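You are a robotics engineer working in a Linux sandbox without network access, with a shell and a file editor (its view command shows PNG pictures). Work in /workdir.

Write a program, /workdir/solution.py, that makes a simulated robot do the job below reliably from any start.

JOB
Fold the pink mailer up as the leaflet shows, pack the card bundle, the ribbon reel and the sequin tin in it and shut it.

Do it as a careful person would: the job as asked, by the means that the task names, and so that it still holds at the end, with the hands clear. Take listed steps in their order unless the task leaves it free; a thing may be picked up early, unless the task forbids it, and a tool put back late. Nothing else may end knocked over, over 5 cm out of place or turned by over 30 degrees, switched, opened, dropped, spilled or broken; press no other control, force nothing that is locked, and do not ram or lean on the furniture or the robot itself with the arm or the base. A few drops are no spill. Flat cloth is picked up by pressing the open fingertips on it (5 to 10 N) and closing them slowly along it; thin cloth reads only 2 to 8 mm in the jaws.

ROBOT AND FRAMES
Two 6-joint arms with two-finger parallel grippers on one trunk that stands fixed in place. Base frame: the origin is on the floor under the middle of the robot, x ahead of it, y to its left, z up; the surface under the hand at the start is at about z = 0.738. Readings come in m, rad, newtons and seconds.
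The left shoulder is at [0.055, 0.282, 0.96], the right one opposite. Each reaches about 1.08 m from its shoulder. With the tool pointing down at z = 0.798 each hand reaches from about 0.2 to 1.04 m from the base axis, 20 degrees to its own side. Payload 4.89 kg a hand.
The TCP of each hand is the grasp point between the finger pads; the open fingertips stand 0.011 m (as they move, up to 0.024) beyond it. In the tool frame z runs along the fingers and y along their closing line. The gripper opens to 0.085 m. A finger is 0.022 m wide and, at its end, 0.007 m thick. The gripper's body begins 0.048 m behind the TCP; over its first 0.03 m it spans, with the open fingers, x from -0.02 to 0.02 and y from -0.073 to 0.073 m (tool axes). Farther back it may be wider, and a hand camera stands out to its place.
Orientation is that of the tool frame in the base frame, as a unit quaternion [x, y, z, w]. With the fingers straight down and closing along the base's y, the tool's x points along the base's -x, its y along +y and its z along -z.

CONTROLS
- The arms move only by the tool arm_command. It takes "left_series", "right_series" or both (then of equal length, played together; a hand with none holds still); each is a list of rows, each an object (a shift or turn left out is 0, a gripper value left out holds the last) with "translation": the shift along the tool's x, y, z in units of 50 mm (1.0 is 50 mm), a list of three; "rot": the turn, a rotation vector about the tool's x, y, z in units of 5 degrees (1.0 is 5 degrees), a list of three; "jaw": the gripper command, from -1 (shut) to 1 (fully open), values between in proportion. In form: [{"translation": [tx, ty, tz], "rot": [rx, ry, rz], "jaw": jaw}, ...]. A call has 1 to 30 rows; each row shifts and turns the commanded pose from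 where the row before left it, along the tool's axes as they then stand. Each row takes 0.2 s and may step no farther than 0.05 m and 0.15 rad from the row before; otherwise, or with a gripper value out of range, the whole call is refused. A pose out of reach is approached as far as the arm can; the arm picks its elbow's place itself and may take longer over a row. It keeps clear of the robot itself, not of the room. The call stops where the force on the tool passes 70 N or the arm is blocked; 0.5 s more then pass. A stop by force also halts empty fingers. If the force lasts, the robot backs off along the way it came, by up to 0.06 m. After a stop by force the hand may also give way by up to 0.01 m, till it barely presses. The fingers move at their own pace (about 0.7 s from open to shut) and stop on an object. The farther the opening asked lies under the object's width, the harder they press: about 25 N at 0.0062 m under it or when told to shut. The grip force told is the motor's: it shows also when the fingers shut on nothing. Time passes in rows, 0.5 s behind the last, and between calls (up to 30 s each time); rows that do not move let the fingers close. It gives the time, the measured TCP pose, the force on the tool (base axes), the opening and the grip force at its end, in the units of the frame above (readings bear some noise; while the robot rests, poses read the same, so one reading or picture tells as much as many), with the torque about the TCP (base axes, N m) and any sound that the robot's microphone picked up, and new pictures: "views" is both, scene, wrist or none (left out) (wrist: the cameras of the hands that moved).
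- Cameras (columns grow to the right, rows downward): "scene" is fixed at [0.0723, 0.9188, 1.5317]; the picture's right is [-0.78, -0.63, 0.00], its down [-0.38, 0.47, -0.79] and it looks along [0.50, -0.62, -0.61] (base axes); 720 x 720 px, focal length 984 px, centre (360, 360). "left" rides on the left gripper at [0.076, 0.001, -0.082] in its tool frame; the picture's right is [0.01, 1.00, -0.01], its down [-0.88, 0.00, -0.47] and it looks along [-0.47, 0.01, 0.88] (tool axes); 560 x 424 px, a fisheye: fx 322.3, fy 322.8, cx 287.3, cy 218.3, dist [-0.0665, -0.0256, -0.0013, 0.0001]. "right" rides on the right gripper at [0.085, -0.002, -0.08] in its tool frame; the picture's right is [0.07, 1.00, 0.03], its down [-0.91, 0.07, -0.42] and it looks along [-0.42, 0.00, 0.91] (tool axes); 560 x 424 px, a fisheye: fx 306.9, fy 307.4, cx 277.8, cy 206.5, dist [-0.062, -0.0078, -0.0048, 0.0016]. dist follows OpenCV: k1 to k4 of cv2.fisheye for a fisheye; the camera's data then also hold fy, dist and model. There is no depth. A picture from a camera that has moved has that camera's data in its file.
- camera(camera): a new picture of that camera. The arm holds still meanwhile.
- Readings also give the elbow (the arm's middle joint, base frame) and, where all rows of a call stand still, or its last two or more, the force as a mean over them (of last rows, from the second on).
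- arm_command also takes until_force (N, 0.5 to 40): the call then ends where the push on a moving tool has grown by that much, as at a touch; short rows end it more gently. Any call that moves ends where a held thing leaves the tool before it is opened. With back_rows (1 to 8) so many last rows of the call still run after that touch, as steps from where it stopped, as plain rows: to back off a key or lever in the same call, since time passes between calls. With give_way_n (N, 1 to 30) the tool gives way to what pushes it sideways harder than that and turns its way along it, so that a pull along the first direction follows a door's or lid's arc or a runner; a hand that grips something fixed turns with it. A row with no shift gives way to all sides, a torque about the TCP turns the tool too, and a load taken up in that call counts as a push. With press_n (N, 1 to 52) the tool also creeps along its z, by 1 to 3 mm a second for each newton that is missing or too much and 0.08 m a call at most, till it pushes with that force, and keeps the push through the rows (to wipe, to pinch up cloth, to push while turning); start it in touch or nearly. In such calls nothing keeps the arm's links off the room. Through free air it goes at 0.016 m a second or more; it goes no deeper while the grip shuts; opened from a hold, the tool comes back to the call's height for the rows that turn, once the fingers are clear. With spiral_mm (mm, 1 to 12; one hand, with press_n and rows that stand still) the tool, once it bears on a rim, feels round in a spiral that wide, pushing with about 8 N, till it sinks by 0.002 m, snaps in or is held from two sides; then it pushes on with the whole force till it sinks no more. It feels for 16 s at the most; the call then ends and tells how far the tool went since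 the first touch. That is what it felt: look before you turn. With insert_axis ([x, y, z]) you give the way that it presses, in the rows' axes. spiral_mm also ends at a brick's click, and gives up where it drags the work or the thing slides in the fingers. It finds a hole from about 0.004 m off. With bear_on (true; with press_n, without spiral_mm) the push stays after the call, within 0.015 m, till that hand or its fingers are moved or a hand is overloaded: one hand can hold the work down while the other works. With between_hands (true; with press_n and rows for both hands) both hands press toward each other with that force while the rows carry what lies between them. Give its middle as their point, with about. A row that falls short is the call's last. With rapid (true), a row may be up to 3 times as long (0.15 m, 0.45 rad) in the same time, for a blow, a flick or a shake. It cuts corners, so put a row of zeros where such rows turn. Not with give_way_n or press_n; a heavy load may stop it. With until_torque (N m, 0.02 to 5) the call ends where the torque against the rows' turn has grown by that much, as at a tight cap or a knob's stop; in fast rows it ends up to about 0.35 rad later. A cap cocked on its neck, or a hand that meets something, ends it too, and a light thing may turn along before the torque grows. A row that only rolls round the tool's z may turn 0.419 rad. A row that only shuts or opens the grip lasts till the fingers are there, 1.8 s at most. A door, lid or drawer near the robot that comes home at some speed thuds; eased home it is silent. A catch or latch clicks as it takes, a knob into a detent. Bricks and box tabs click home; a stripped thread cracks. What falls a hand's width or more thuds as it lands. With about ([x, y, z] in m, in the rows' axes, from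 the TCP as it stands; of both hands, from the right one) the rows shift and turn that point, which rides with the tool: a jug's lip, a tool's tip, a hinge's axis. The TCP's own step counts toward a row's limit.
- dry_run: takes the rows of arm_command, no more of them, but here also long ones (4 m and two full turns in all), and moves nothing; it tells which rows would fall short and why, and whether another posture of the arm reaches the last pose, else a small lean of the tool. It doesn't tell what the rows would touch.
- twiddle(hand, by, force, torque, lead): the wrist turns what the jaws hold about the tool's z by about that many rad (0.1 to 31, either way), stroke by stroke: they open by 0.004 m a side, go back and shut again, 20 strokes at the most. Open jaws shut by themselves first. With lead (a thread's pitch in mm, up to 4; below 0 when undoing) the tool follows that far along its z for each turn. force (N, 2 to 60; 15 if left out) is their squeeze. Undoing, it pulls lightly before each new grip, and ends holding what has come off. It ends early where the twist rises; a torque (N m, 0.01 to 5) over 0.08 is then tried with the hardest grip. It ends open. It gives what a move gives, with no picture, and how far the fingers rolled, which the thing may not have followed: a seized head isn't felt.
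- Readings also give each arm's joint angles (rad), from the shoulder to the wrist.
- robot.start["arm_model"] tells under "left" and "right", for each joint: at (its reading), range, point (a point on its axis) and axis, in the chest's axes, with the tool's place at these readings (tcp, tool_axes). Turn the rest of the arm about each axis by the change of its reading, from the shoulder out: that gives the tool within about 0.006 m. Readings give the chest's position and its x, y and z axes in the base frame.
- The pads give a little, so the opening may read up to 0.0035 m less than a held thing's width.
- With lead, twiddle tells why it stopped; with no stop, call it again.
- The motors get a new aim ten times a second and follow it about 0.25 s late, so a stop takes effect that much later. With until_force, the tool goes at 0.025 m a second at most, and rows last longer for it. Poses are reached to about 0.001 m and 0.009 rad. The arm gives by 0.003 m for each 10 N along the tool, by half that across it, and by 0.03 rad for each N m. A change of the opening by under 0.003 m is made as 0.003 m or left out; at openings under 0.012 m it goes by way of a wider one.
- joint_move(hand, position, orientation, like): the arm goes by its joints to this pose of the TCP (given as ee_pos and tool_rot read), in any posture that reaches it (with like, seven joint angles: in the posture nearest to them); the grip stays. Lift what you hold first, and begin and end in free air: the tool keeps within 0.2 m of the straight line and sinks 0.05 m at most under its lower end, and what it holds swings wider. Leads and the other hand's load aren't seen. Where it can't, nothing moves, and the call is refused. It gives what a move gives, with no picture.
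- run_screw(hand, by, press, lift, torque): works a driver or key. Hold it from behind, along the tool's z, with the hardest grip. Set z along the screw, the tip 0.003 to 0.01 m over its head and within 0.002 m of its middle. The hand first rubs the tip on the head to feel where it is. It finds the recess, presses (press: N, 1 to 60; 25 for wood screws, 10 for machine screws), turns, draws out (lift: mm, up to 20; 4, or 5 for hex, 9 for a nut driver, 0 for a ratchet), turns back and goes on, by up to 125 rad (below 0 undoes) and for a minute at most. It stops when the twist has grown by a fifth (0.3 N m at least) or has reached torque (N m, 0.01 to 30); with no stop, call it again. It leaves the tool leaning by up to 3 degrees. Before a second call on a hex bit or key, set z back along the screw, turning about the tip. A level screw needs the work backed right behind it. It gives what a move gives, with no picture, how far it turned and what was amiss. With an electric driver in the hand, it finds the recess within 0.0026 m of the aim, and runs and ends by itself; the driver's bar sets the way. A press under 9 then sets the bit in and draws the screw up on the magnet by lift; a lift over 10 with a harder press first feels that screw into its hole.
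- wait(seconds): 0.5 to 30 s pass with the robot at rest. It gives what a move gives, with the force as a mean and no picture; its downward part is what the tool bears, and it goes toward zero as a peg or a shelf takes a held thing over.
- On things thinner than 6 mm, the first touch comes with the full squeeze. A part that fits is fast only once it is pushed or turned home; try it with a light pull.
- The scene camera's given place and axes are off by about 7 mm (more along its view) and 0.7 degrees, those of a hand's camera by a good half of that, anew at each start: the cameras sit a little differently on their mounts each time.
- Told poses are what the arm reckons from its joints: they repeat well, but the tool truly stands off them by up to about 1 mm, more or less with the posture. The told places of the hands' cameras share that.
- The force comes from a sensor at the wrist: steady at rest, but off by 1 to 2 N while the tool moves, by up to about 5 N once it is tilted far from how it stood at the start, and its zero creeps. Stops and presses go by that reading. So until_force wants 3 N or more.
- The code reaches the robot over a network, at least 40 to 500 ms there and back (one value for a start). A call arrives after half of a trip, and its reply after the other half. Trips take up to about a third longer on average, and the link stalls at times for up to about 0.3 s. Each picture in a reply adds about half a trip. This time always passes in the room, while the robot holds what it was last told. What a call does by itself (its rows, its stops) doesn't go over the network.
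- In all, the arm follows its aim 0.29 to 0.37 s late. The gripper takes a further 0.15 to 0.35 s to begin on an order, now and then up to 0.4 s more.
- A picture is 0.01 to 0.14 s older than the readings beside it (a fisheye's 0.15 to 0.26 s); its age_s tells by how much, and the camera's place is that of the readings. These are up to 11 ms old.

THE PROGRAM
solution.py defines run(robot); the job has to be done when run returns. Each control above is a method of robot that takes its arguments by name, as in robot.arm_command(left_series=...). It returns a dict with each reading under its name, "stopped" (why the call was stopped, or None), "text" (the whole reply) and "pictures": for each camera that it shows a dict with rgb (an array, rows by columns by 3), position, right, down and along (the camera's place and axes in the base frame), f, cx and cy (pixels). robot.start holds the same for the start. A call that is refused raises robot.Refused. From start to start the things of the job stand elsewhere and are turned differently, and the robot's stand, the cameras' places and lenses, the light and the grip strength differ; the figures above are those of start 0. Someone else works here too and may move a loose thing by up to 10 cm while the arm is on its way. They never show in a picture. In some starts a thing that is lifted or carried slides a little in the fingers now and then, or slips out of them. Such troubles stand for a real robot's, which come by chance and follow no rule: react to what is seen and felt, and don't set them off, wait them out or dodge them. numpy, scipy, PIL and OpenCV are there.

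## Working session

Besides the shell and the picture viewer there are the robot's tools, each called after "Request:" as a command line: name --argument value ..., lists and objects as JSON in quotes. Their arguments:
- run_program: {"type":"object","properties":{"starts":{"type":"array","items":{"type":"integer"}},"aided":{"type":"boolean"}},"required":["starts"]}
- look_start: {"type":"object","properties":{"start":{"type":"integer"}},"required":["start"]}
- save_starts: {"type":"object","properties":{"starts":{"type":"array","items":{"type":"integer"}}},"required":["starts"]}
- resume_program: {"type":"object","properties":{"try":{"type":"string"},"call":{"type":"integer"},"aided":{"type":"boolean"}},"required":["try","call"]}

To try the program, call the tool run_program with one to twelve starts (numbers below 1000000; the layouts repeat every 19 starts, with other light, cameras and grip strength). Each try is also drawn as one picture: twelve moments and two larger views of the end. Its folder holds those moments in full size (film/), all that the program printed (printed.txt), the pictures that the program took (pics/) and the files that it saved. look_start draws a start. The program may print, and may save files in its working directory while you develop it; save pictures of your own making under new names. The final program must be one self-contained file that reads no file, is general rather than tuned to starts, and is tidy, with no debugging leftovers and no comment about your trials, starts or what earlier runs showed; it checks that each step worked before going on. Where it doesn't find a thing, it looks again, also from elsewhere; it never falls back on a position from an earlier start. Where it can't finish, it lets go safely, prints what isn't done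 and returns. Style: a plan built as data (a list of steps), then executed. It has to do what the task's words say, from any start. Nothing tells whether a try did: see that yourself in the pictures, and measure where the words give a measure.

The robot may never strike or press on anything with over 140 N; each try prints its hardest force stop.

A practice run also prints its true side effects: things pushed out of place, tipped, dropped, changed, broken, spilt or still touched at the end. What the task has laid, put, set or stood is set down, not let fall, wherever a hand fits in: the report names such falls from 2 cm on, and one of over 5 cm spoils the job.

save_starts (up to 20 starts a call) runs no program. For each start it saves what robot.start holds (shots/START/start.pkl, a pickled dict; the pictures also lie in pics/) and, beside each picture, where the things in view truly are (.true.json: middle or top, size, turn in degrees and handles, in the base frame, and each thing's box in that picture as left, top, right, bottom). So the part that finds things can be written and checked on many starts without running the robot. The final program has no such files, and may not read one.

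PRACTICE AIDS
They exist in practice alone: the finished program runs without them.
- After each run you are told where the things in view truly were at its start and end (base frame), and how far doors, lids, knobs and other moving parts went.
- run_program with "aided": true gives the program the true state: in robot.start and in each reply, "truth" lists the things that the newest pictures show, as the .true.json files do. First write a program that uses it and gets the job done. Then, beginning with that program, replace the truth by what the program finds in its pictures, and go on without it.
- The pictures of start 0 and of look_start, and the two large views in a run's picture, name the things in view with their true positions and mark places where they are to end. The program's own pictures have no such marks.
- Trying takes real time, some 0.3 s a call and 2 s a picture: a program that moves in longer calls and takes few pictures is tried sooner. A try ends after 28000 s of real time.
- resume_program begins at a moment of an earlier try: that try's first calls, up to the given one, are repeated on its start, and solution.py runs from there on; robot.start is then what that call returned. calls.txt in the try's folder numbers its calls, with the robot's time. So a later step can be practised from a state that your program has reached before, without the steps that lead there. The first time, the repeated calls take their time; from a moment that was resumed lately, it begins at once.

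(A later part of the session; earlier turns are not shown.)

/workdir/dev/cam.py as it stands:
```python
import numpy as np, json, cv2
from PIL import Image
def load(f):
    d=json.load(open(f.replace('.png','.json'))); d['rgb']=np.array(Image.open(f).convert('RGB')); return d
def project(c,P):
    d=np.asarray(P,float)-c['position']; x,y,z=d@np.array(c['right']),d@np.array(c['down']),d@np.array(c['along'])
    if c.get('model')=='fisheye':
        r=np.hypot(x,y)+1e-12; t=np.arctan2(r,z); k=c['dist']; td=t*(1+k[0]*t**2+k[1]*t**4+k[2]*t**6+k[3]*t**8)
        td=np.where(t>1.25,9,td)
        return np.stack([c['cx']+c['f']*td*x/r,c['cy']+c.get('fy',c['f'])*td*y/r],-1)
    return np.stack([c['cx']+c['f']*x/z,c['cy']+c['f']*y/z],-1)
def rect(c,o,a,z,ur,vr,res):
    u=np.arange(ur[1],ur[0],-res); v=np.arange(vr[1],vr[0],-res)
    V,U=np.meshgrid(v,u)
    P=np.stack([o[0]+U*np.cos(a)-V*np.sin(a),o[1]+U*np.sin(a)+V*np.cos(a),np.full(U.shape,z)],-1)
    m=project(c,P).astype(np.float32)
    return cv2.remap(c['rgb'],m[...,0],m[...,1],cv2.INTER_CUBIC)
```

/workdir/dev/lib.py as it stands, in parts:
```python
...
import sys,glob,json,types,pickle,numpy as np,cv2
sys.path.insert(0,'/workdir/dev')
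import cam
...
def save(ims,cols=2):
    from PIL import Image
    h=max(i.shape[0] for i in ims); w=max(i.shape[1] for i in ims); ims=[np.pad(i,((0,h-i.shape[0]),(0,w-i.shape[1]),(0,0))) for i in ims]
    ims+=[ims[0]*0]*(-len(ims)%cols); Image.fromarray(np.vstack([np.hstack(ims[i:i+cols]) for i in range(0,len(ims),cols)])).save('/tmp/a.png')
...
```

View /workdir/runs/086_start237/film.png

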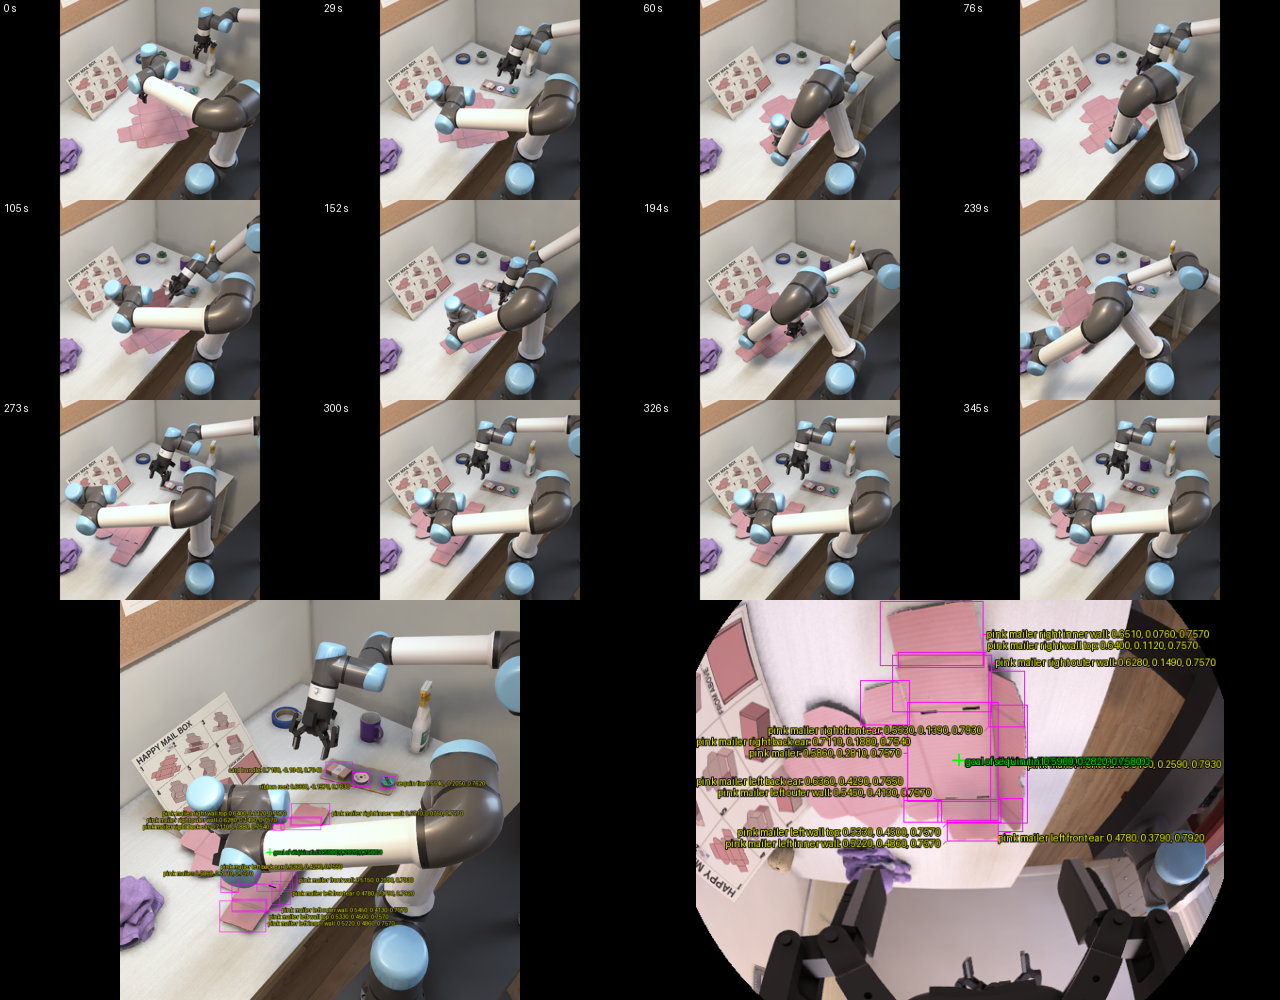

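```bash
cd /workdir && cat src/e_fold.py src/h_plan.py
```

```text
# --------------------------------------------------------- the tray's folds

OVERFOLD = 133      # a crease keeps only some of its fold, so walls are folded this far
SETTING_TIME = 6    # and held there for this many seconds


def prise_up(job, side, wall, holding, last, squeeze):
    """Lifts a wall by a cut edge to the angle last. holding(mailer, side, angle) is the hand's pose on the way.

    A flat wall follows by friction alone, so the finger first pushes on the edge with the force squeeze.
    """
    arms, mailer = job.arms, job.mailer
    panel, edge, normal = cut_edge(mailer, wall, side)
    outward, clear = mailer.axes @ normal, max(0, mailer.folded(panel, edge)[2] - 0.025)
    first = np.degrees(np.arcsin(clear / (abs(edge[0]) - mailer.width / 2)))
    path = [holding(mailer, side, angle) for angle in first + np.linspace(0, 1, 22) ** 2 * (last - first)]
    foot, offset = path[0].shifted(outward * 0.007), -outward * 0.006
    approach(job, {side: foot.shifted(UP * 0.006)}, 0.04)
    if not clear:
        foot = arms.aim[side] if arms.feel(side, -UP * 0.01, 3) else foot
        arms.press(side, -outward, squeeze, [foot.shifted(-UP * 0.001)], 0.003, rest=10)
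        offset = foot.at - path[0].at
    arms.move({side: [pose.shifted(offset) for pose in path[1:]]}, step=0.02)
    arms.resync(side)


def pushing(mailer, panel, point, angle, axes):
    """The pose in which shut fingertips, behind a point of a panel, hold it at this angle."""
    inward = mailer.placing(panel, {panel: angle})[0] @ UP
    corner = axes @ (np.tanh(4 * inward @ axes) * [PAD_HALF, PAD_THICK, 0])
    return mailer.pose(mailer.folded(panel, point, {panel: angle}) - corner, axes)


def lifting(mailer, wall, point, angle, lean):
    """The pose in which shut fingers that lean outward have their narrow face under a point of a wall."""
    out = mailer.hinge(wall)[2]
    axes = tool_axes(out, out, lean)
    return mailer.pose(mailer.folded(wall, point, {wall: angle}) + axes[:, 0] * PAD_HALF, axes)


def cut_edge(mailer, wall, side):
    """Where a long wall is lifted: a panel, a point on its edge, and that edge's normal."""
    if wall == FRONT:
        return FRONT, np.array([-mailer.width / 2 - mailer.height, side * (NOTCH + 0.009), 0]), -U
    tip, root = mailer.outline(("wing", side))[-2:] * (1, 1, 0)
    return ("wing", side), root + 0.62 * (tip - root), unit(np.cross(tip - root, side * UP))


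def wing_lift(mailer, side, angle):
    """The pose in which the outer one of two open fingers holds the back wall at this angle by the lid's wing.

    One corner of the fingertip takes the edge off the table. The hand rolls about that corner till
    the other one reaches well below the edge, and turns so that this one takes over.
    """
    _, edge, normal = cut_edge(mailer, BACK, side)
    slant, opening = abs(heading(normal)), 0.07
    roll, yaw = np.interp(angle, (0, 0.7, 4), (0, 2, 22)), np.interp(angle, (4, 8, 50, 85), (slant - 6, slant + 2, slant, 10))
    axes = turn(UP, side * yaw) @ turn(V, 4) @ tool_axes(-side * V, side * V, roll)
    touch = axes @ (-PAD_HALF, -side * opening / 2, -2 * PAD_HALF * np.tan(np.radians(roll)))
    return mailer.pose(mailer.folded(BACK, edge, {BACK: angle}) - touch, axes, opening)


def front_lift(mailer, side, angle):
    """The pose in which shut fingers hold the front wall at this angle. They change corners as in wing_lift."""
    edge = cut_edge(mailer, FRONT, side)[1]
    roll, yaw = np.interp(angle, (0, 1.5, 5.5), (0, 2, 16)), np.interp(angle, (4, 7.5), (6, -2))
    lean, aside = np.interp(angle, (18, 50), (0, 20)), np.interp(angle, (45, 80), (0, 0.015))
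    axes = turn(UP, side * yaw) @ turn(-V, lean) @ tool_axes(-U, side * V, roll)
    bite = np.interp(angle, (1, 5, 45, 80), (0, 0.0015, 0.0015, 0.22 * mailer.height))
    point = edge + (bite, side * aside, 0)
    return mailer.pose(mailer.folded(FRONT, point, {FRONT: angle}) + axes @ (PAD_HALF, side * PAD_THICK, 0), axes)


def wing_grip(mailer, side, angle):
    """The pose of a hand that has a flat wing in its jaws, with the back wall at this angle."""
    point = [mailer.lid_line + 0.53 * mailer.width, side * (mailer.wing_line + mailer.wing_depth - 0.041), BOARD / 2]
    axes = turn(-V, angle - 90) @ tool_axes(-side * V, side * V, 50)
    return mailer.pose(mailer.folded(BACK, point, {BACK: angle}), axes)


def share_back_wall(job):
    """The hand that raises the back wall, the pose in which the other one holds the floor, and the room to spare."""
    arms, mailer, choices = job.arms, job.mailer, []
    for side in HAND:
        poses = [wing_lift(mailer, side, angle) for angle in (0, 30, 60, 90)]
        spare = room(job, side, poses + [wing_grip(mailer, side, OVERFOLD + 4)])
        spot = np.array([-0.02, -side * 0.03, BOARD + 0.006])
        home = mailer.axes.T @ arms.homeward(-side, mailer.world(spot))
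        for way, lean in product((home, unit(home - side * V)), (20, 5)):
            hold = mailer.pose(spot, tool_axes(way, way, lean))
            gaps = [arms.gap({side: pose, -side: hold}) for pose in poses]
            gaps.append(arms.gap({side: standby(job, side), -side: hold.shifted(UP * 0.1)}))
            choices.append((side, hold, min(spare, arms.slack(-side, [hold]), min(gaps) - 0.01)))
    return max(choices, key=lambda choice: choice[2])


def raise_back_wall(job):
    arms, mailer = job.arms, job.mailer
    side, hold, _ = share_back_wall(job)
    approach(job, {-side: hold})
    arms.bear_down(-side, 36)
    prise_up(job, side, BACK, wing_lift, 85, 9.5)
    arms.move({side: [wing_grip(mailer, side, 90).shifted(mailer.axes @ U * -0.02).opened(0.05)]}, step=0.01)
    pinch(job, side, wing_grip(mailer, side, 90), "the lid's wing")
    mailer.folds[BACK] = 90
    arms.travel({-side: [arms.aim[-side].backed(0.05), standby(job, -side)]})
    arms.move({side: [wing_grip(mailer, side, angle) for angle in np.linspace(90, OVERFOLD + 4, 7)[1:]]})
    arms.wait(SETTING_TIME)
    arms.move({side: [wing_grip(mailer, side, angle) for angle in np.linspace(OVERFOLD, 78, 8)]})
    arms.set_jaws(side, 0.06)


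def raise_front_wall(job):
    arms, mailer, side = job.arms, job.mailer, -job.near
    spot = [mailer.width / 2 - 0.037, -side * 0.01, BOARD + 0.01]
    farthest = min(OVERFOLD - 2, 90 + np.degrees(np.arcsin(min(1, (mailer.width - 0.076) / mailer.height))))
    approach(job, {-side: mailer.pose(spot, tool_axes(-side * V, -side * V, 27))})
    arms.bear_down(-side, 41)
    prise_up(job, side, FRONT, front_lift, 70, 4 * mailer.length / mailer.height)
    over = [front_lift(mailer, side, angle) for angle in np.linspace(70, farthest, 7)]
    arms.move({side: over[1:]}, step=0.012)
    arms.wait(SETTING_TIME)
    arms.travel({side: over[::-2] + [over[0].shifted(mailer.axes @ U * -0.01)]}, step=0.03)


def ear_sweep(mailer, ear):
    """The poses in which a fingertip swings an ear in, well past square, keeping clear of the lid's wing."""
    kind, side = ear
    end, dodges = (1, (20, 20, 28)) if kind == "back ear" else (-1, (15, 5, -5))
    point = [end * (mailer.width / 2 + mailer.height - 0.033), side * (mailer.ear_line + mailer.ear_length - 0.014), 0]
    poses = []
    for angle in (-35, 0, 25, 50, 75, 100, 120, 140, 160):
        dodge, lean = (np.interp(angle, (0, 100, 150), values) for values in (dodges, (47, 47, 30)))
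        axes = turn(-end * V, dodge) @ tool_axes(toward(side * 120), side * V, lean)
        poses.append(pushing(mailer, ear, point, angle, axes))
    return poses


def before_ear(mailer, ear):
    """The pose from which a fingertip comes in behind an ear."""
    return ear_sweep(mailer, ear)[0].shifted(mailer.axes @ (0, ear[1] * 0.05, 0.025))


def bracing(mailer, side):
    """The pose of a hand just over the floor, with its linkage spread to keep the long walls from passing upright."""
    return mailer.pose([0, side * 0.03, BOARD + 0.009], tool_axes(side * V, side * V, 15), mailer.width + 0.008 - 2 * HEEL)


def fold_ears(job, side):
    arms, mailer = job.arms, job.mailer
    ears = [("back ear", side), ("front ear", side)]
    beside = mailer.pose([0, side * (mailer.length / 2 + 0.1), mailer.height], tool_axes(toward(side * 120), side * V, 40))
    approach(job, {-side: bracing(mailer, -side), side: beside})
    arms.bear_down(-side, 30)
    for ear in ears:
        if mailer.folds.get(ear, 0) < 80:
            sweep = ear_sweep(mailer, ear)
            arms.travel({side: [beside, before_ear(mailer, ear), sweep[0]]})
            arms.move({side: sweep[1:]}, step=0.015)
            arms.wait(SETTING_TIME / 2)
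            arms.move({side: sweep[-2:-6:-1]}, step=0.03)
            mailer.folds[ear] = 88
            arms.travel({side: [sweep[-5].backed(0.06)]})


def front_grip(mailer, side, angle):
    """The pose of a hand that has the front wall in its jaws at this angle."""
    spot = mailer.folded(FRONT, [-mailer.width / 2 - mailer.height + 0.032, side * 0.04, BOARD / 2], {FRONT: angle})
    return mailer.pose(spot, turn(V, angle - 90) @ tool_axes(side * V, side * V, 10))


def raise_side_wall(job, side):
    """The other hand tips the mailer by its front wall, so that a fingertip gets under the side panel."""
    arms, mailer = job.arms, job.mailer
    wall, out = ("outer", side), side * V

    def under(angle, inset):
        return lifting(mailer, wall, out * (mailer.side_end - inset), angle, 35)

    *grips, grip = (front_grip(mailer, -side, angle) for angle in np.linspace(mailer.folds[FRONT], 77, 4))
    approach(job, {-side: grips[0].opened(0.06), side: under(6.5, -0.02)})
    pinch(job, -side, grips[0], "the front wall")
    pivot, tilt = mailer.world(-out * mailer.roll_line), turn(mailer.axes @ U, side * 5.5)
    arms.move({-side: [*grips, grip, Pose(pivot + tilt @ (grip.at - pivot), tilt @ grip.axes)]}, step=0.006)
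    arms.move({side: [under(9, 0.012)]}, step=0.015)
    arms.move({side: [under(angle, 0.018) for angle in (20, 35, 50, 65, 80, 92, 102)],
               -side: [arms.aim[-side], grip]}, step=0.015)
    arms.wait(SETTING_TIME / 2)
    arms.move({side: [under(75, 0.018), under(48, 0.015), under(40, -0.03)]}, step=0.03)
    arms.set_jaws(-side, 0.03)


def square_walls(job, side):
    """Fingertips on like spots of the two ears of this side draw the long walls upright, and keep them so."""
    arms, mailer = job.arms, job.mailer
    spot = np.array([mailer.width / 2 + mailer.height - 0.012, side * (mailer.ear_line + 0.8 * mailer.ear_length), 0])
    front, back = mailer.folded(("front ear", side), spot * (-1, 1, 1))[0], mailer.folded(("back ear", side), spot)[0]
    middle, span = (front + back) / 2, min(OPEN, back - front - PAD_THICK)
    approach(job, {side: mailer.pose([middle, side * mailer.ear_line, mailer.height + 0.016], tool_axes(side * V), span)}, 0.07)
    arms.press(side, -UP, 10, [], 0.002, rest=6)
    for opening, share in zip(np.linspace(span, 0.028, 5)[1:], (0.6, 0.4, 0, 0)):
        arms.press(side, -UP, 10, [arms.aim[side].shifted(mailer.axes @ U * -middle * share).opened(opening)], 0.002, rest=4)
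    arms.press(side, -UP, 18, [], 0.002, rest=6)
    if mailer.local(arms.tip(side))[2] < mailer.height - 0.03 or arms.opening(side) > 0.045:
        raise Failed("the fingertips missed the ears")
    # The ears now stand on the floor, and the walls lean in too far for a rim to fit between them.
    arms.resync(side)
    level = arms.aim[side].at[2] + 0.04 * mailer.width
    for _ in range(3):
        arms.move({side: [arms.aim[side].shifted(UP * (level - arms.pose(side).at[2]))]}, step=0.002)


def rolling(mailer, side, angle, bend=0):
    """The pose in which the inner one of two open fingers has a side wall, bent so far already, rolled in to this angle."""
    folds = {("outer", side): min(angle - bend, 90), ("rim", side): np.clip(angle - 90, bend, 90),
             ("inner", side): max(angle - 180, 0)}
    reach = np.interp(angle, (190, 235), (0.04, min(mailer.height - 0.011, 0.058)))
    back_of_finger = PAD_THICK * (angle <= 180)
    touch = mailer.folded(("inner", side), side * (mailer.roll_line + RIM + reach + back_of_finger) * V, folds)
    opening = 0.058 if angle <= 180 else mailer.length / 2 + 0.008 - side * touch[1]
    axes = turn(-V, 8) @ tool_axes(-U, side * V, max(0, 90 - angle) / 2)
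    return mailer.pose(touch + side * axes[:, 1] * (back_of_finger + opening / 2) + UP * 0.0025, axes, opening)


def scooping(mailer, side, angle):
    """The pose in which the outer finger holds a side wall that is already creased at this angle, and the other is over it."""
    axes = turn(-V, 8) @ tool_axes(-U, side * V, np.interp(angle, (45, 90), (50, 35)))
    touch = mailer.folded(("outer", side), side * (mailer.roll_line - 0.015) * V, {("outer", side): angle})
    return mailer.pose(touch - side * axes[:, 1] * OPEN / 2, axes, OPEN)


def side_grip(mailer, side, depth):
    """The pose of a hand that has a double side wall this deep in its jaws."""
    return mailer.pose([0, side * mailer.ear_line, mailer.height - depth], tool_axes(-U, -U, 8))


def roll_path(mailer, side):
    """The way of a hand to behind a side wall, the wider the more that wall sags, and from there on over it."""
    bend = max(0, sum(mailer.folds.get((kind, side), 0) for kind in ("rim", "inner")))
    if bend > 65:
        first, *path = [scooping(mailer, side, angle) for angle in range(30, 91, 15)] + [rolling(mailer, side, 185)]
    else:
        first, *path = [rolling(mailer, side, angle, bend) for angle in (*np.arange(30 + bend, 165, 20), 170)]
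    beside = first.shifted(mailer.axes @ V * side * np.interp(mailer.folds["outer", side], (30, 54), (0.045, 0)))
    return [beside.backed(0.1).shifted(UP * 0.1), beside.backed(0.1), beside, first], path


def roll_in(job, side):
    """Rolls a side wall over its ears till its inner panel hangs down in the mailer."""
    arms, mailer = job.arms, job.mailer
    entry, path = roll_path(mailer, side)
    arms.travel({side: entry})
    arms.move({side: path}, step=0.01)
    mailer.folds.update({("outer", side): 52, ("rim", side): 35, ("inner", side): 70})
    if arms.move({side: [rolling(mailer, side, angle) for angle in range(185, 246, 15)]}, step=0.005, until_force=20):
        arms.travel({side: (entry + path)[::-1]}, step=0.02)
        raise Failed("the side wall's rim is blocked")


def lock_tabs(job, side):
    """Squeezes a rolled side wall and pushes it down, and then presses on its rim, where the jaws have found it to be."""
    arms, mailer = job.arms, job.mailer
    deep, both_tabs = side_grip(mailer, side, min(mailer.height - 0.012, 0.057)), arms.clicks + 2
    for again in range(3):
        if again:
            arms.move({side: [deep.opened(0.025)]}, step=0.004)
        arms.move({side: [deep]}, step=0.002, rest=4)
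        if arms.opening(side) < 2 * BOARD:
            raise Failed("the side wall is not in the jaws")
        arms.feel(side, -UP * 0.016, 26)
        if arms.clicks >= both_tabs:
            break
    off = mailer.local(arms.tip(side))[1] - side * (mailer.ear_line + 0.001)
    over = side_grip(mailer, side, -0.012).shifted(mailer.axes @ V * off)
    arms.set_jaws(side, 0.03)
    arms.travel({side: [over.opened(0.03)]})
    arms.travel({side: [over]}, rest=3)
    arms.feel(side, -UP * 0.02, 8)
    for force in (28, 42):
        arms.press(side, -UP, force, [], 0.002, rest=8)
        if arms.clicks >= both_tabs:
            break
    arms.travel({side: [over.backed(0.02)]})


def roll_side_wall(job, side):
    """The other hand holds the mailer by the opposite side wall, or by its ears while that is not rolled."""
    arms, mailer, clicks = job.arms, job.mailer, job.arms.clicks
    if mailer.rolled(side):
        return
    if mailer.rolled(-side):
        approach(job, {-side: side_grip(mailer, -side, 0.03).opened(0.03)})
        arms.set_jaws(-side, 0)
    else:
        square_walls(job, -side)
    mailer.folds.update({FRONT: 88, BACK: 88})
    try:
        roll_in(job, side)
        lock_tabs(job, side)
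    finally:
        if arms.clicks > clicks:
            locked = [(kind, side) for kind in ("front ear", "back ear", "outer", "rim", "inner")]
            mailer.folds.update({FRONT: 90, BACK: 89, **dict.fromkeys(locked, 90)})
    if mailer.rolled(-side):
        arms.set_jaws(-side, 0.03)
    if not mailer.rolled(side):
        raise Failed("the side wall's tabs did not click home")


# ---------------------------------------------------------------- the plan

class Step(NamedTuple):
    what: str
    act: Callable
    args: tuple = ()
    folds: dict = {}    # {panel: (the angle at which it should rest afterward, the least that will do)}


def ears(side):
    return {(kind, side): (88, 70) for kind in ("back ear", "front ear")}


PLAN = [
    Step("find and measure the blank and the gifts", survey),
    Step("lay the blank where its back wall is in reach", place_blank),
    Step("raise the back wall", raise_back_wall, (), {BACK: (75, 55)}),
    Step("slide the mailer to where its other walls are in reach", place_for_walls),
    Step("raise the front wall", raise_front_wall, (), {FRONT: (72, 55)}),
    Step("fold the left ears in", fold_ears, (LEFT,), ears(LEFT)),
    Step("fold the right ears in", fold_ears, (RIGHT,), ears(RIGHT)),
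    Step("raise the left side wall", raise_side_wall, (LEFT,), {("outer", LEFT): (52, 38)}),
    Step("raise the right side wall", raise_side_wall, (RIGHT,), {("outer", RIGHT): (52, 38)}),
    Step("roll the right side wall over", roll_side_wall, (RIGHT,), {("outer", RIGHT): (90, 70)}),
    Step("roll the left side wall over", roll_side_wall, (LEFT,), {("outer", LEFT): (90, 70)}),
    Step("slide the mailer to where its lid is in reach", place_for_lid),
    Step("pack the card bundle", pack, (BUNDLE,)),
    Step("pack the ribbon reel", pack, (REEL,)),
    Step("pack the sequin tin", pack, (TIN,)),
    Step("fold the lid's left wing", fold_wing, (LEFT,), {("wing", LEFT): (95, 85)}),
    Step("fold the lid's right wing", fold_wing, (RIGHT,), {("wing", RIGHT): (95, 85)}),
    Step("fold the tuck flap", fold_tuck, (), {TUCK: (50, 33)}),
    Step("shut the lid", shut_lid, (), {LID: (91, 88), TUCK: (90, 60)}),
]
ATTEMPTS = 4


def attempt(job, step):
    """Does a step once, and looks at what came of it. A mailer that cannot be made out is not touched."""
    if job.lost and step.act is not survey:
        review(job, list(step.folds))
    try:
        step.act(job, *step.args)
        job.mailer.folds.update({panel: usual for panel, (usual, _) in step.folds.items()})
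    except Failed:
        let_go(job)
        raise
    finally:
        if job.mailer:
            review(job, list(step.folds))
    for panel, (_, least) in step.folds.items():
        if job.mailer.folds[panel] < least:
            raise Failed(f"the {panel[0]} panel stands at only {job.mailer.folds[panel]:.0f} degrees")


def carry_out(job, step):
    """Gives whether a step got done."""
    for _ in range(ATTEMPTS):
        try:
            attempt(job, step)
            return True
        except Failed as trouble:
            print(f"Could not {step.what}: {trouble}")
    return False


def run(robot):
    job = Job(Arms(robot), {name: Camera(picture) for name, picture in robot.start["pictures"].items()})
    for number, step in enumerate(PLAN):
        if not carry_out(job, step):
            print("Not done: " + "; ".join(step.what for step in PLAN[number:]) + ".")
            return
    print("The mailer is folded, packed and shut.")
```

```bash
cd /workdir && cat src/a_core.py src/d_moves.py
```

```text
"""Folds a roll-end mailer from its flat blank, packs three gifts in it and shuts it."""
import re
from contextlib import suppress
from dataclasses import dataclass, field, replace
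from itertools import product
from typing import Callable, NamedTuple, Optional

import cv2
import numpy as np
from scipy import ndimage, signal
from scipy.optimize import least_squares
from scipy.spatial.distance import cdist
from scipy.spatial.transform import Rotation

# Lengths are in metres, forces in newtons and angles in degrees.
# The mailer's frame lies on the table under the middle of its floor: U points
# from the front wall to the back wall and V to the left. A side is +1 (left) or -1.
U, V, UP = np.eye(3)
LEFT, RIGHT = 1, -1
HAND = {LEFT: "left", RIGHT: "right"}

OPEN = 0.085            # widest opening of the jaws
PAD_HALF = 0.011        # half the width of a finger
PAD_THICK = 0.007       # thickness of a fingertip
HEEL = 0.032            # how far a finger's linkage stands out behind its pad
CAMERA = (0.08, 0, -0.08)    # about where a hand's camera sits in its tool frame
TRUNK = 0.25            # the robot's trunk and shoulders end within this distance ahead
TABLE = 0.738           # about how high the table is
TRAY = 0.006            # thickness of the gifts' tray
BOARD = 0.0025          # thickness of the card
NOTCH = 0.011           # radius of the thumb notch in the front wall
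RIM = 0.0066            # width of the strip on top of a double side wall


class Failed(Exception):
    """A step did not come out as it should."""


# ---------------------------------------------------------------- geometry

def unit(vector):
    vector = np.asarray(vector, float)
    return vector / np.linalg.norm(vector)


def turn(axis, degrees):
    return Rotation.from_rotvec(unit(axis) * np.radians(degrees)).as_matrix()


def heading(vector):
    return float(np.degrees(np.arctan2(vector[1], vector[0])))


def toward(degrees):
    return turn(UP, degrees) @ U


def wrapped(degrees, period=360.0):
    return (degrees + period / 2) % period - period / 2


def tool_axes(camera_side, lean_to=U, lean=0.0):
    """Fingers down, the camera on the given side, and the wrist leant over toward lean_to."""
    x = unit(camera_side)
    upright = np.column_stack([x, np.cross(-UP, x), -UP])
    return turn(np.cross(UP, lean_to), lean) @ upright


def tilt_and_heading(axes):
    """The rotation vector that leans upright fingers to these axes, and the heading of the camera before that."""
    tilt = Rotation.align_vectors([axes[:, 2]], [-UP])[0]
    return tilt.as_rotvec(), heading(tilt.inv().apply(axes[:, 0]))


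def tip_length(opening):
    """How far the fingertips stand beyond the TCP at this opening."""
    return np.sqrt(0.0575 ** 2 - (opening / 2 - 0.0056) ** 2) - 0.0331


class Pose(NamedTuple):
    """A place and axes of the TCP in the base frame, and the opening asked (None keeps it)."""
    at: np.ndarray
    axes: np.ndarray
    opening: Optional[float] = None

    def shifted(self, by):
        return self._replace(at=self.at + by)

    def backed(self, distance):
        return self.shifted(-distance * self.axes[:, 2])

    def opened(self, opening):
        return self._replace(opening=opening)


def tip_pose(point, axes, opening=0.0):
    """The pose that has the middle between the fingertips at this point."""
    return Pose(np.asarray(point, float) - axes[:, 2] * tip_length(opening), axes, opening)


# -------------------------------------------------------------------- arms

class Arms:
    """Plays paths of poses as rows of arm_command, and keeps track of the commanded poses."""

    WRIST, LINK, OFFSET = 0.242, 0.100, 0.133    # TCP to wrist, wrist link, sideways offset
    BONE = 0.41                                  # length of the upper arm and of the forearm
    FOLDED, STRETCHED = 0.19, 0.805              # usable distances from shoulder to forearm's end
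    CORE = 0.025                                 # an obstacle this near to the middle of a link is surely hit
    GIVE = 0.0004                                # how far the fingertips give sideways for each newton

    def __init__(self, robot):
        self.robot = robot
        self.reply = robot.start
        self.clicks = 0
        self.obstacles = np.zeros((0, 3))    # points on the tall things that stand near the work
        self.aim = {side: self.pose(side) for side in HAND}
        chest = np.array(robot.start["chest position"])
        self.base = {side: chest + robot.start["arm_model"][name]["point"][0] for side, name in HAND.items()}

    def pose(self, side):
        name = HAND[side]
        return Pose(np.array(self.reply[name + "_ee_pos"]),
                    Rotation.from_quat(self.reply[name + "_tool_rot"]).as_matrix())

    def force(self, side):
        return np.array(self.reply[HAND[side] + "_ft_force"])

    def opening(self, side):
        return self.reply[HAND[side] + "_opening"]

    def gripping(self, side):
        return self.opening(side) > 0.0005 and self.reply[HAND[side] + "_finger_force"] > 5

    def tip(self, side):
        pose = self.pose(side)
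        return pose.at + pose.axes[:, 2] * tip_length(self.opening(side))

    def homeward(self, side, point):
        """The level direction from a point to this arm's base."""
        return unit((self.base[side] - point) * [1, 1, 0])

    def posture(self, side, pose):
        """Where the wrist's middle and the forearm's end are with the hand at this pose, and how far it is rolled."""
        wrist = pose.at - self.WRIST * pose.axes[:, 2]
        out = wrist - self.base[side]
        swing = np.degrees(np.arcsin(min(1.0, self.OFFSET / np.hypot(*out[:2]))))
        across = toward(heading(out) + side * swing + 90)
        link = -unit(np.cross(pose.axes[:, 2], across))
        return wrist, wrist + side * self.OFFSET * across + self.LINK * link, heading(link @ pose.axes)

    def slack(self, side, poses):
        """How much reach is to spare at the worst of these poses; below 0 it is out of reach."""
        spare = []
        for pose in poses:
            wrist, forearm, roll = self.posture(side, pose)
            span = np.linalg.norm(forearm - self.base[side])
            spare += [self.STRETCHED - span, span - self.FOLDED, (170 - abs(roll)) * 0.003,
                      np.hypot(*(wrist - self.base[side])[:2]) - self.FOLDED]
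        return min(spare)

    def easiest(self, side, choices):
        """The first of these lists of poses that is well within reach and clear, or else the one that comes nearest."""
        return max(choices, key=lambda poses: min(self.slack(side, poses), 0.02) + min(self.clearance(side, poses), 0.02) / 2)

    def within_reach(self, side, pose):
        """A pose in free air, shifted toward the arm's base or away from it as far as it takes to reach it."""
        home = self.homeward(side, pose.at)
        shifted = (pose.shifted(home * nearer) for nearer in sorted(np.arange(-0.06, 0.15, 0.005), key=abs))
        return next((each for each in shifted if self.slack(side, [each]) >= 0), pose)

    def links(self, side, pose):
        """Points along the middle of the wrist and the forearm."""
        wrist, forearm, _ = self.posture(side, pose)
        half = (forearm - self.base[side]) / 2
        rise = unit(np.cross(np.cross(half, UP), half)) * np.sqrt(max(0.0, self.BONE ** 2 - half @ half))
        return np.vstack([np.linspace(wrist, forearm, 4), np.linspace(forearm, forearm - half + rise, 7)])

    def bulk(self, side, pose):
        """The middles and radii of balls that cover the hand and the forearm."""
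        arm, finger = self.links(side, pose), (pose.opening or 0.0) / 2
        hand = np.array([(0, 0, -0.1, 0.043), (0, 0, -0.16, 0.043), (*CAMERA, 0.03), (-0.045, 0, -0.12, 0.02)] + [
            (0, way * y, z, radius) for way in (-1, 1)
            for y, z, radius in ((finger + 0.003, 0.008, 0.012), (finger + 0.016, -0.035, 0.02), (0.047, -0.07, 0.02))])
        return np.vstack([pose.at + hand[:, :3] @ pose.axes.T, arm]), np.append(hand[:, 3], np.full(len(arm), 0.055))

    def swept(self, side, poses):
        """As bulk, for all of these poses."""
        return map(np.concatenate, zip(*(self.bulk(side, pose) for pose in poses)))

    def clearance(self, side, poses):
        """How far an arm stays from the obstacles at these poses."""
        balls, radii = self.swept(side, poses)
        return (cdist(self.obstacles, balls) - radii).min(initial=np.inf)

    def gap(self, poses):
        """How far apart the two arms are at {side: pose}."""
        (left, left_radii), (right, right_radii) = (self.bulk(side, poses[side]) for side in HAND)
        return (np.linalg.norm(left[:, None] - right, axis=2) - left_radii[:, None] - right_radii).min()

    def resync(self, *sides):
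        for side in sides:
            self.aim[side] = self.pose(side)

    def _leg(self, side, start, goal):
        """The place, tilt and heading at the start, and their change, with the wrist rolling the way that it can."""
        first, last = (np.hstack([pose.at, *tilt_and_heading(pose.axes)]) for pose in (start, goal))
        change, roll = last - first, self.posture(side, goal)[2] - self.posture(side, start)[2]
        change[6] = roll + wrapped(change[6] - roll)
        return first, change

    def steps(self, paths, step):
        """Cuts paths into one pose a row. The hands reach the poses of the same number together."""
        steps = {side: [self.aim[side]] for side in paths}
        for index in range(max(map(len, paths.values()))):
            goals = {side: path[min(index, len(path) - 1)] for side, path in paths.items()}
            legs = {side: self._leg(side, steps[side][-1], goal) for side, goal in goals.items()}
            count = 1 + int(max(max(np.linalg.norm(change[:3]) / step,
                                    (np.linalg.norm(change[3:6]) + np.radians(abs(change[6]))) / 0.148)
                                for _, change in legs.values()))
            for side, (first, change) in legs.items():
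                for state in np.linspace(first, first + change, count + 1)[1:]:
                    axes = Rotation.from_rotvec(state[3:6]).as_matrix() @ tool_axes(toward(state[6]))
                    steps[side].append(Pose(state[:3], axes, goals[side].opening))
        return {side: poses[1:] for side, poses in steps.items()}

    def _row(self, side, goal):
        at, axes, _ = self.aim[side]
        row = {"translation": (axes.T @ (goal.at - at) / 0.05).tolist(),
               "rot": (Rotation.from_matrix(axes.T @ goal.axes).as_rotvec(degrees=True) / 5).tolist()}
        if goal.opening is not None:
            row["jaw"] = float(np.clip(2 * goal.opening / OPEN - 1, -1, 1))
        self.aim[side] = goal.opened(None)
        return row

    def _take(self, reply):
        self.reply = reply
        self.clicks += reply["text"].count("click")

    def move(self, paths, step=0.045, rest=0, views=None, carrying=False, **options):
        """Moves the hands along {side: poses}, by at most step a row, and then rests for some rows.

        Gives True if until_force ended the move.
        """
        steps = {side: poses + (poses or [self.aim[side]])[-1:] * rest
                 for side, poses in self.steps(paths, step).items()}
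        links = np.vstack([self.links(side, pose) for side, poses in steps.items() for pose in poses])
        if (cdist(self.obstacles, links) < self.CORE).any():
            raise Failed("something stands in the arm's way")
        total = max(map(len, steps.values()))
        for first in range(0, total, 30):
            series = {HAND[side] + "_series": [self._row(side, pose) for pose in poses[first:first + 30]]
                      for side, poses in steps.items()}
            if views and first + 30 >= total:
                series["views"] = views
            try:
                self._take(self.robot.arm_command(**series, **options))
            except self.robot.Refused as refusal:
                self.resync(*HAND)
                raise Failed(str(refusal)) from refusal
            stopped = self.reply["stopped"] or ("out of reach" in self.reply["text"] and "a pose was out of reach")
            if not stopped:
                continue
            self.resync(*HAND)
            if "until_force" in options and "as much as was asked" in stopped:
                return True
            if carrying or "left the tool" not in stopped:
                raise Failed(stopped)
            # Card that only lay against both fingers has come off them: go on.
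            done = first + int(re.search(r"row (\d+)", stopped + " row 1").group(1)) - 1
            remaining = {side: poses[min(done, total - 1):] for side, poses in steps.items()}
            return self.move(remaining, step * 1.01, 0, views, **options)
        return False

    def travel(self, paths, **options):
        """As move, for one that ends in free air, where the readings tell the commanded poses anew."""
        touched = self.move(paths, **options)
        self.resync(*paths)
        return touched

    def feel(self, side, shift, force, step=0.002):
        """Moves a hand straight until it touches; gives whether it did."""
        return self.move({side: [self.aim[side].shifted(shift)]}, step=step, until_force=force)

    def press(self, side, way, force, path, step, **options):
        """Plays a path while the hand keeps up a push in the given direction."""
        self.move({side: path}, step=step, press_n=force, insert_axis=(self.aim[side].axes.T @ way).tolist(), **options)

    def bear_down(self, side, force):
        """Presses a hand straight down from just over the work, and leaves it pressing."""
        idle, path = self.force(side), []
        for _ in range(4):
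            self.press(side, -UP, force, path, 0.002, rest=4, bear_on=True)
            self.resync(side)
            felt = self.force(side) - idle
            if felt[2] > 0.7 * force and np.hypot(*felt[:2]) < 0.1 * force:
                return
            path = [self.aim[side].shifted(felt * [1, 1, 0] * self.GIVE)]
        if felt[2] < 0.7 * force:
            raise Failed("the holding hand found nothing to press on")

    def set_jaws(self, side, opening):
        self.move({side: [self.aim[side].opened(opening)]})

    def wait(self, seconds):
        self._take(self.robot.wait(seconds=seconds))


# ------------------------------------------------------ looking and holding

@dataclass
class Job:
    """What the steps share."""
    arms: Arms
    cameras: dict                                # {name: Camera}
    mailer: Optional[Mailer] = None
    gifts: dict = field(default_factory=dict)    # {name: Gift}
    packed: set = field(default_factory=set)     # the names of those in the mailer
    gift_side: int = RIGHT                       # of the mailer, as they first lie
    lost: bool = False                           # whether the last look failed to make out the mailer

    @property
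    def near(self):
        """The side whose arm stands nearer to the mailer."""
        return min(HAND, key=lambda side: np.linalg.norm(self.arms.base[side] - self.mailer.origin))

    def views(self):
        """The pictures that came with the last reply."""
        return [View(picture, self.cameras[name]) for name, picture in sorted(self.arms.reply["pictures"].items())]


def view_pose(job, side, target, offset, camera_side):
    """A pose within reach that has the hand's camera at about this offset from a target, looking at it."""
    upright, home = tool_axes(camera_side), job.arms.homeward(side, target + offset)

    def looking(nearer):
        eye = target + offset + nearer * home
        axes = Rotation.align_vectors([target - eye], [upright @ (-0.36, 0, 1)])[0].as_matrix() @ upright
        return [Pose(eye - axes @ CAMERA, axes, OPEN)]

    return job.arms.easiest(side, map(looking, sorted(np.arange(-0.2, 0.41, 0.04), key=abs)))[0]


def outward(job, side):
    """The level direction from the mailer to where this hand waits."""
    return toward(np.clip(job.mailer.yaw, 0, 30) + side * 97)


def standby(job, side):
    """Where a hand waits: to its own side of the mailer, with its camera on it."""
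    out = outward(job, side)
    return view_pose(job, side, job.mailer.origin + UP * 0.05, 0.29 * (out + UP), out)


def room(job, side, poses):
    """How much a hand has to spare at these poses, of its reach and of its gap to the obstacles and the gifts."""
    balls, radii = job.arms.swept(side, poses)
    return min(job.arms.slack(side, poses), job.arms.clearance(side, poses),
               *((gift.distances(balls) - radii).min() for gift in job.gifts.values()))


def approach(job, goals, height=0.1):
    """Brings hands down to {side: pose} from this height over it, if from there the mailer is still in its place."""
    job.arms.travel({side: [job.arms.within_reach(side, pose.shifted(UP * height))] for side, pose in goals.items()},
                    rest=1, views="both")
    if has_moved(job.mailer, job.views()):
        raise Failed("the mailer has been moved")
    if job.arms.travel({side: [pose] for side, pose in goals.items()}, until_force=15):
        raise Failed("a hand came down on something")


def withdraw(job):
    """Draws both hands back along their fingers and on to standby, where they take pictures."""
    arms, level = job.arms, job.mailer.origin[2] + job.mailer.top + 0.025
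    for hindered in range(3):
        clear = {side: aim.backed(np.clip(level - arms.tip(side)[2], 0, 0.1)).shifted(UP * 0.03 * hindered)
                 for side, aim in arms.aim.items()}
        with suppress(Failed):
            return arms.travel({side: [arms.within_reach(side, clear[side]), standby(job, side)] for side in HAND},
                               rest=2, views="both")
    raise Failed("the hands cannot get clear")


def let_go(job):
    """Sets a held gift down, opens the hands that hold something, and eases both off what they touch."""
    arms = job.arms
    arms.resync(*HAND)
    for side in filter(arms.gripping, HAND):
        with suppress(Failed):
            if arms.opening(side) > 0.035 and all(map(job.mailer.rolled, HAND)):
                arms.feel(side, UP * (job.mailer.origin[2] - arms.tip(side)[2]), 4, step=0.005)
            arms.set_jaws(side, min(OPEN, arms.opening(side) + 0.02))
    with suppress(Failed):
        arms.travel({side: [aim.backed(0.03)] for side, aim in arms.aim.items()}, step=0.01)


def pinch(job, side, pose, what):
    """Shuts a hand at this pose on one layer of card."""
    job.arms.move({side: [pose.opened(0)]}, rest=5)
    if not 0.0005 < job.arms.opening(side) < 0.006:
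        raise Failed(f"{what} is not in the jaws")


def survey_poses(job, side):
    """Views of the blank from near and far, with the camera on different sides of the hand."""
    mailer, out = job.mailer, outward(job, side)
    ahead, middle = np.cross(out, side * UP), mailer.world(U * 0.06)
    return [view_pose(job, side, middle, 0.2 * out - 0.1 * ahead + 0.44 * UP, -ahead - out),
            view_pose(job, side, mailer.origin + 0.07 * out, 0.11 * out - 0.06 * ahead + 0.23 * UP, 0.3 * out - ahead),
            view_pose(job, side, mailer.world(U * 0.17), 0.16 * out - 0.1 * ahead + 0.26 * UP, out - ahead),
            standby(job, side)]


def lookouts(job, views, spot):
    """Gives these views, and then others from high over the table, first as far ahead as a spot on it."""
    yield views
    for farther, aside in ((0, 0.2), (-0.17, 0.16), (0.2, 0.16), (0, 0.28)):
        ahead = np.clip(spot[0] + farther, 0.4, 0.95)
        poses = {side: view_pose(job, side, np.array([ahead, side * aside, spot[2]]), 0.46 * UP - 0.07 * U, -U) for side in HAND}
        job.arms.travel({side: [job.arms.within_reach(side, aim.shifted(UP * max(0, spot[2] + 0.3 - aim.at[2]))), poses[side]]
                         for side, aim in job.arms.aim.items()}, rest=2, views="both")
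        yield job.views()


def find_mailer(job, model):
    """Looks all over the table for a mailer that is folded about as this model is."""
    for views in lookouts(job, job.views(), model.origin):
        found = search(model, views)
        if overlap(found, views) > 1500:
            return found
    raise Failed("the mailer is not to be seen")


def find_gifts(job, views):
    """Looks all over the table for the gifts that are still to be packed. The next one must be found anew."""
    names = [name for name in GIFTS if name not in job.packed]
    table, found = job.mailer.origin[2], {}
    ahead = job.gifts[names[0]].top[0] if job.gifts else job.mailer.origin[0]
    for views in lookouts(job, views, (ahead, 0, table)):
        missing = [name for name in names if name not in found]
        found.update(spot_gifts(missing, views, (0.65, 0, table + TRAY + GIFT_HEIGHT), 0.48))
        if names[0] in found and len({**job.gifts, **found}) == len(GIFTS):
            return job.gifts.update(found)
    raise Failed(f"the {next(name for name in names if name not in found)} is not to be seen")


def find_obstacles(job):
    """Looks down on both sides of the mailer, from the corners of a small square, for what is in the arms' way."""
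    arms, origin, views = job.arms, job.mailer.origin, []
    poses = {side: view_pose(job, side, origin + (0.12, side * 0.44, 0), 0.6 * UP, side * V) for side in HAND}
    for back, inward in product((0, 0.04), repeat=2):
        arms.travel({side: [pose.shifted(-back * U - inward * side * V)] for side, pose in poses.items()}, rest=2, views="wrist")
        views.append(job.views())
    arms.obstacles = np.vstack([tall_points(of_hand, origin[2]) for of_hand in zip(*views)])


def survey(job):
    """Finds the blank and what stands near it, measures it and the cameras' mounts from all round, and finds the gifts."""
    job.mailer = find_mailer(job, job.mailer or Mailer(np.array([0.6, 0, TABLE]), 0, *USUAL_MAILER))
    views = job.views()[:2]
    find_obstacles(job)
    for number, poses in enumerate(zip(*(survey_poses(job, side) for side in HAND))):
        job.arms.travel({side: [pose] for side, pose in zip(HAND, poses)}, rest=2, views="wrist" if number < 3 else "both")
        views += job.views()
    mailer, agreeing = fit_mailer(job.mailer, views, (0.025, 0.012, 0.005, 0.003), survey=True)
    if agreeing < 1400:
        for camera in job.cameras.values():
            camera.mount[:] = 0
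        raise Failed("the views of the blank do not agree")
    job.mailer = mailer
    find_gifts(job, views)
    job.gift_side = LEFT if job.gifts[BUNDLE].top[1] > mailer.origin[1] else RIGHT


def review(job, worked=()):
    """Takes the hands away and measures where the mailer is now and how its panels stand."""
    job.lost = True
    for _ in range(3):
        withdraw(job)
        found = measure(job.mailer, job.views(), worked)
        job.mailer = found or find_mailer(job, job.mailer)
        if found:
            job.lost = False
            return
    raise Failed("the mailer does not look as it should")
```

```bash
cd /workdir && cat dev/lib.py | head -60; python3 - <<'E'
import sys; sys.path.insert(0,'/workdir/dev')
from lib import *
d='/workdir/runs/086_start237/pics/'
ims=[]
for n in ('045','053','054','068','069','088'):
    for c in ('scene','left','right'):
        im=cv2.imread(d+f'{n}_{c}.png')[:,:,::-1].copy()
        if c=='scene': im=im[150:574,20:580].copy()
        cv2.putText(im,n+c,(4,20),0,.7,(255,255,0),2); ims.append(im)
save(ims,3)
E
```

```text
import os; os.environ["OPENBLAS_NUM_THREADS"]="1"
import sys,glob,json,types,pickle,numpy as np,cv2
sys.path.insert(0,'/workdir/dev')
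import cam
S=types.ModuleType('S'); sys.modules['S']=S
exec(compile(''.join(open(f).read() for f in sorted(glob.glob('/workdir/src/*.py'))),'src','exec'),S.__dict__)
def truth(n):
    T={}
    for c in ['scene','left','right']:
        for t in json.load(open(f'/workdir/shots/{n}/pics/000_{c}.true.json'))['things']: T[t['name'].replace('pink mailer','').strip()]=t
    return T
def true_mailer(n):
    T={}
    for k in (n%19,n%19+19,n): T.update(truth(k))
    m=T['']; a=m['yaw']+90
    for p,q in (('right wall top','left wall top'),('right outer wall','left outer wall')):
        if p in T and q in T: a=S.heading(np.subtract(T[q]['pivot'],T[p]['pivot']))-90; break
    H=2*np.linalg.norm(np.subtract(T['back wall']['centre'],T['back wall']['pivot']))
    Hs=[np.linalg.norm(np.subtract(T[sd+' wall top']['pivot'],T[sd+' outer wall']['pivot']))+0.0005 for sd in ('left','right') if sd+' wall top' in T and sd+' outer wall' in T]
    return S.Mailer(np.array(m['centre'])-[0,0,.0013],a,m['size'][0],m['size'][1],np.mean(Hs) if Hs else H)
def views(files,mounts=None):
    mounts=mounts if mounts is not None else {}
    return [S.View(cam.load(f),mounts.setdefault(f[:-4].split('_')[-1],mounts.get(f[:-4].split('_')[-1]) or S.Camera(cam.load(os.path.dirname(f)+'/000_'+f.split('_')[-1])))) for f in files],mounts
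def top(v,m,ur,vr,res,z=0.0025):
    Vv,Uu=np.meshgrid(np.arange(vr[1],vr[0],-res),np.arange(ur[1],ur[0],-res))
    p=v.pixels(m.world(np.stack([Uu,Vv,Uu*0+z],-1))).astype(np.float32)
    return cv2.remap(v.picture['rgb'],p[...,0],p[...,1],cv2.INTER_CUBIC)
def draw(v,m,k=2):
    im=cv2.resize(v.picture['rgb'],None,fx=k,fy=k,interpolation=cv2.INTER_CUBIC)
    for p in S.PANELS:
        o=m.world(m.folded(p,m.outline(p))); o=np.concatenate([np.linspace(a,b,8) for a,b in zip(o,np.roll(o,-1,0))])
        cv2.polylines(im,[(((v.pixels(o)+.5)*k-.5)*8).astype(np.int32)],True,(0,0,255),1,cv2.LINE_AA,3)
    for q in S.match_edges(m,v,.004)[1]: cv2.circle(im,tuple(int(x) for x in (q+.5)*k),1,(0,255,0),-1)
    return im
def save(ims,cols=2):
    from PIL import Image
    h=max(i.shape[0] for i in ims); w=max(i.shape[1] for i in ims); ims=[np.pad(i,((0,h-i.shape[0]),(0,w-i.shape[1]),(0,0))) for i in ims]
    ims+=[ims[0]*0]*(-len(ims)%cols); Image.fromarray(np.vstack([np.hstack(ims[i:i+cols]) for i in range(0,len(ims),cols)])).save('/tmp/a.png')
def diff(f,m): return f"d={np.round(m.local(f.origin)*1000,1)} yaw={f.yaw-m.yaw:.2f} LWH={np.round(1000*np.array([f.length-m.length,f.width-m.width,f.height-m.height]),1)}"
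import base64,os
def seen(run):
    """[(record, true mailer with folds, files)] for each reply with pictures"""
    d=glob.glob(f'/workdir/runs/{run}')[0]; out=[]; ids=sorted({f.split('_')[0] for f in os.listdir(d+'/pics')},key=int)
    names={S.FRONT:'front wall',S.BACK:'back wall',S.LID:'lid',S.TUCK:'tuck flap',**{(k,sd):h+' '+n for sd,h in S.HAND.items() for k,n in (('front ear','front ear'),('back ear','back ear'),('outer','outer wall'),('rim','wall top'),('inner','inner wall'),('wing','lid wing'))}}
    for i,l in enumerate(open(d+'/seen.txt')):
        r=pickle.loads(base64.b64decode(l)); T=r['T']; n=int(d.split('start')[1])%19; m=true_mailer(n); t=T['']; a=t['yaw']+90
        if 'right outer wall' in T and 'left outer wall' in T:
            b=S.heading(np.subtract(T['left outer wall']['pivot'],T['right outer wall']['pivot']))-90
            if abs(S.wrapped(b-a))<1: a+=S.wrapped(b-a)/2
        m.length,m.width=t['size'][:2]
        m.origin=np.array(t['centre'])-[0,0,.0013]; m.yaw=a; m.folds={p:T[k]['now'] for p,k in names.items() if k in T}
        out.append((r,m,sorted(glob.glob(f'{d}/pics/{ids[i+1]}_*.png'))))
    return out
if os.path.exists('/tmp/a.png'): os.remove('/tmp/a.png')
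np.set_printoptions(suppress=True,linewidth=200)
def pmap(f,xs):
    return multiprocessing.Pool(2).map(f,xs,1)
def errs(f,m): return [*(m.local(f.origin)*1000),S.wrapped(f.yaw-m.yaw),*(1000*np.array([f.length-m.length,f.width-m.width,f.height-m.height]))]
def surveyed(run):
```

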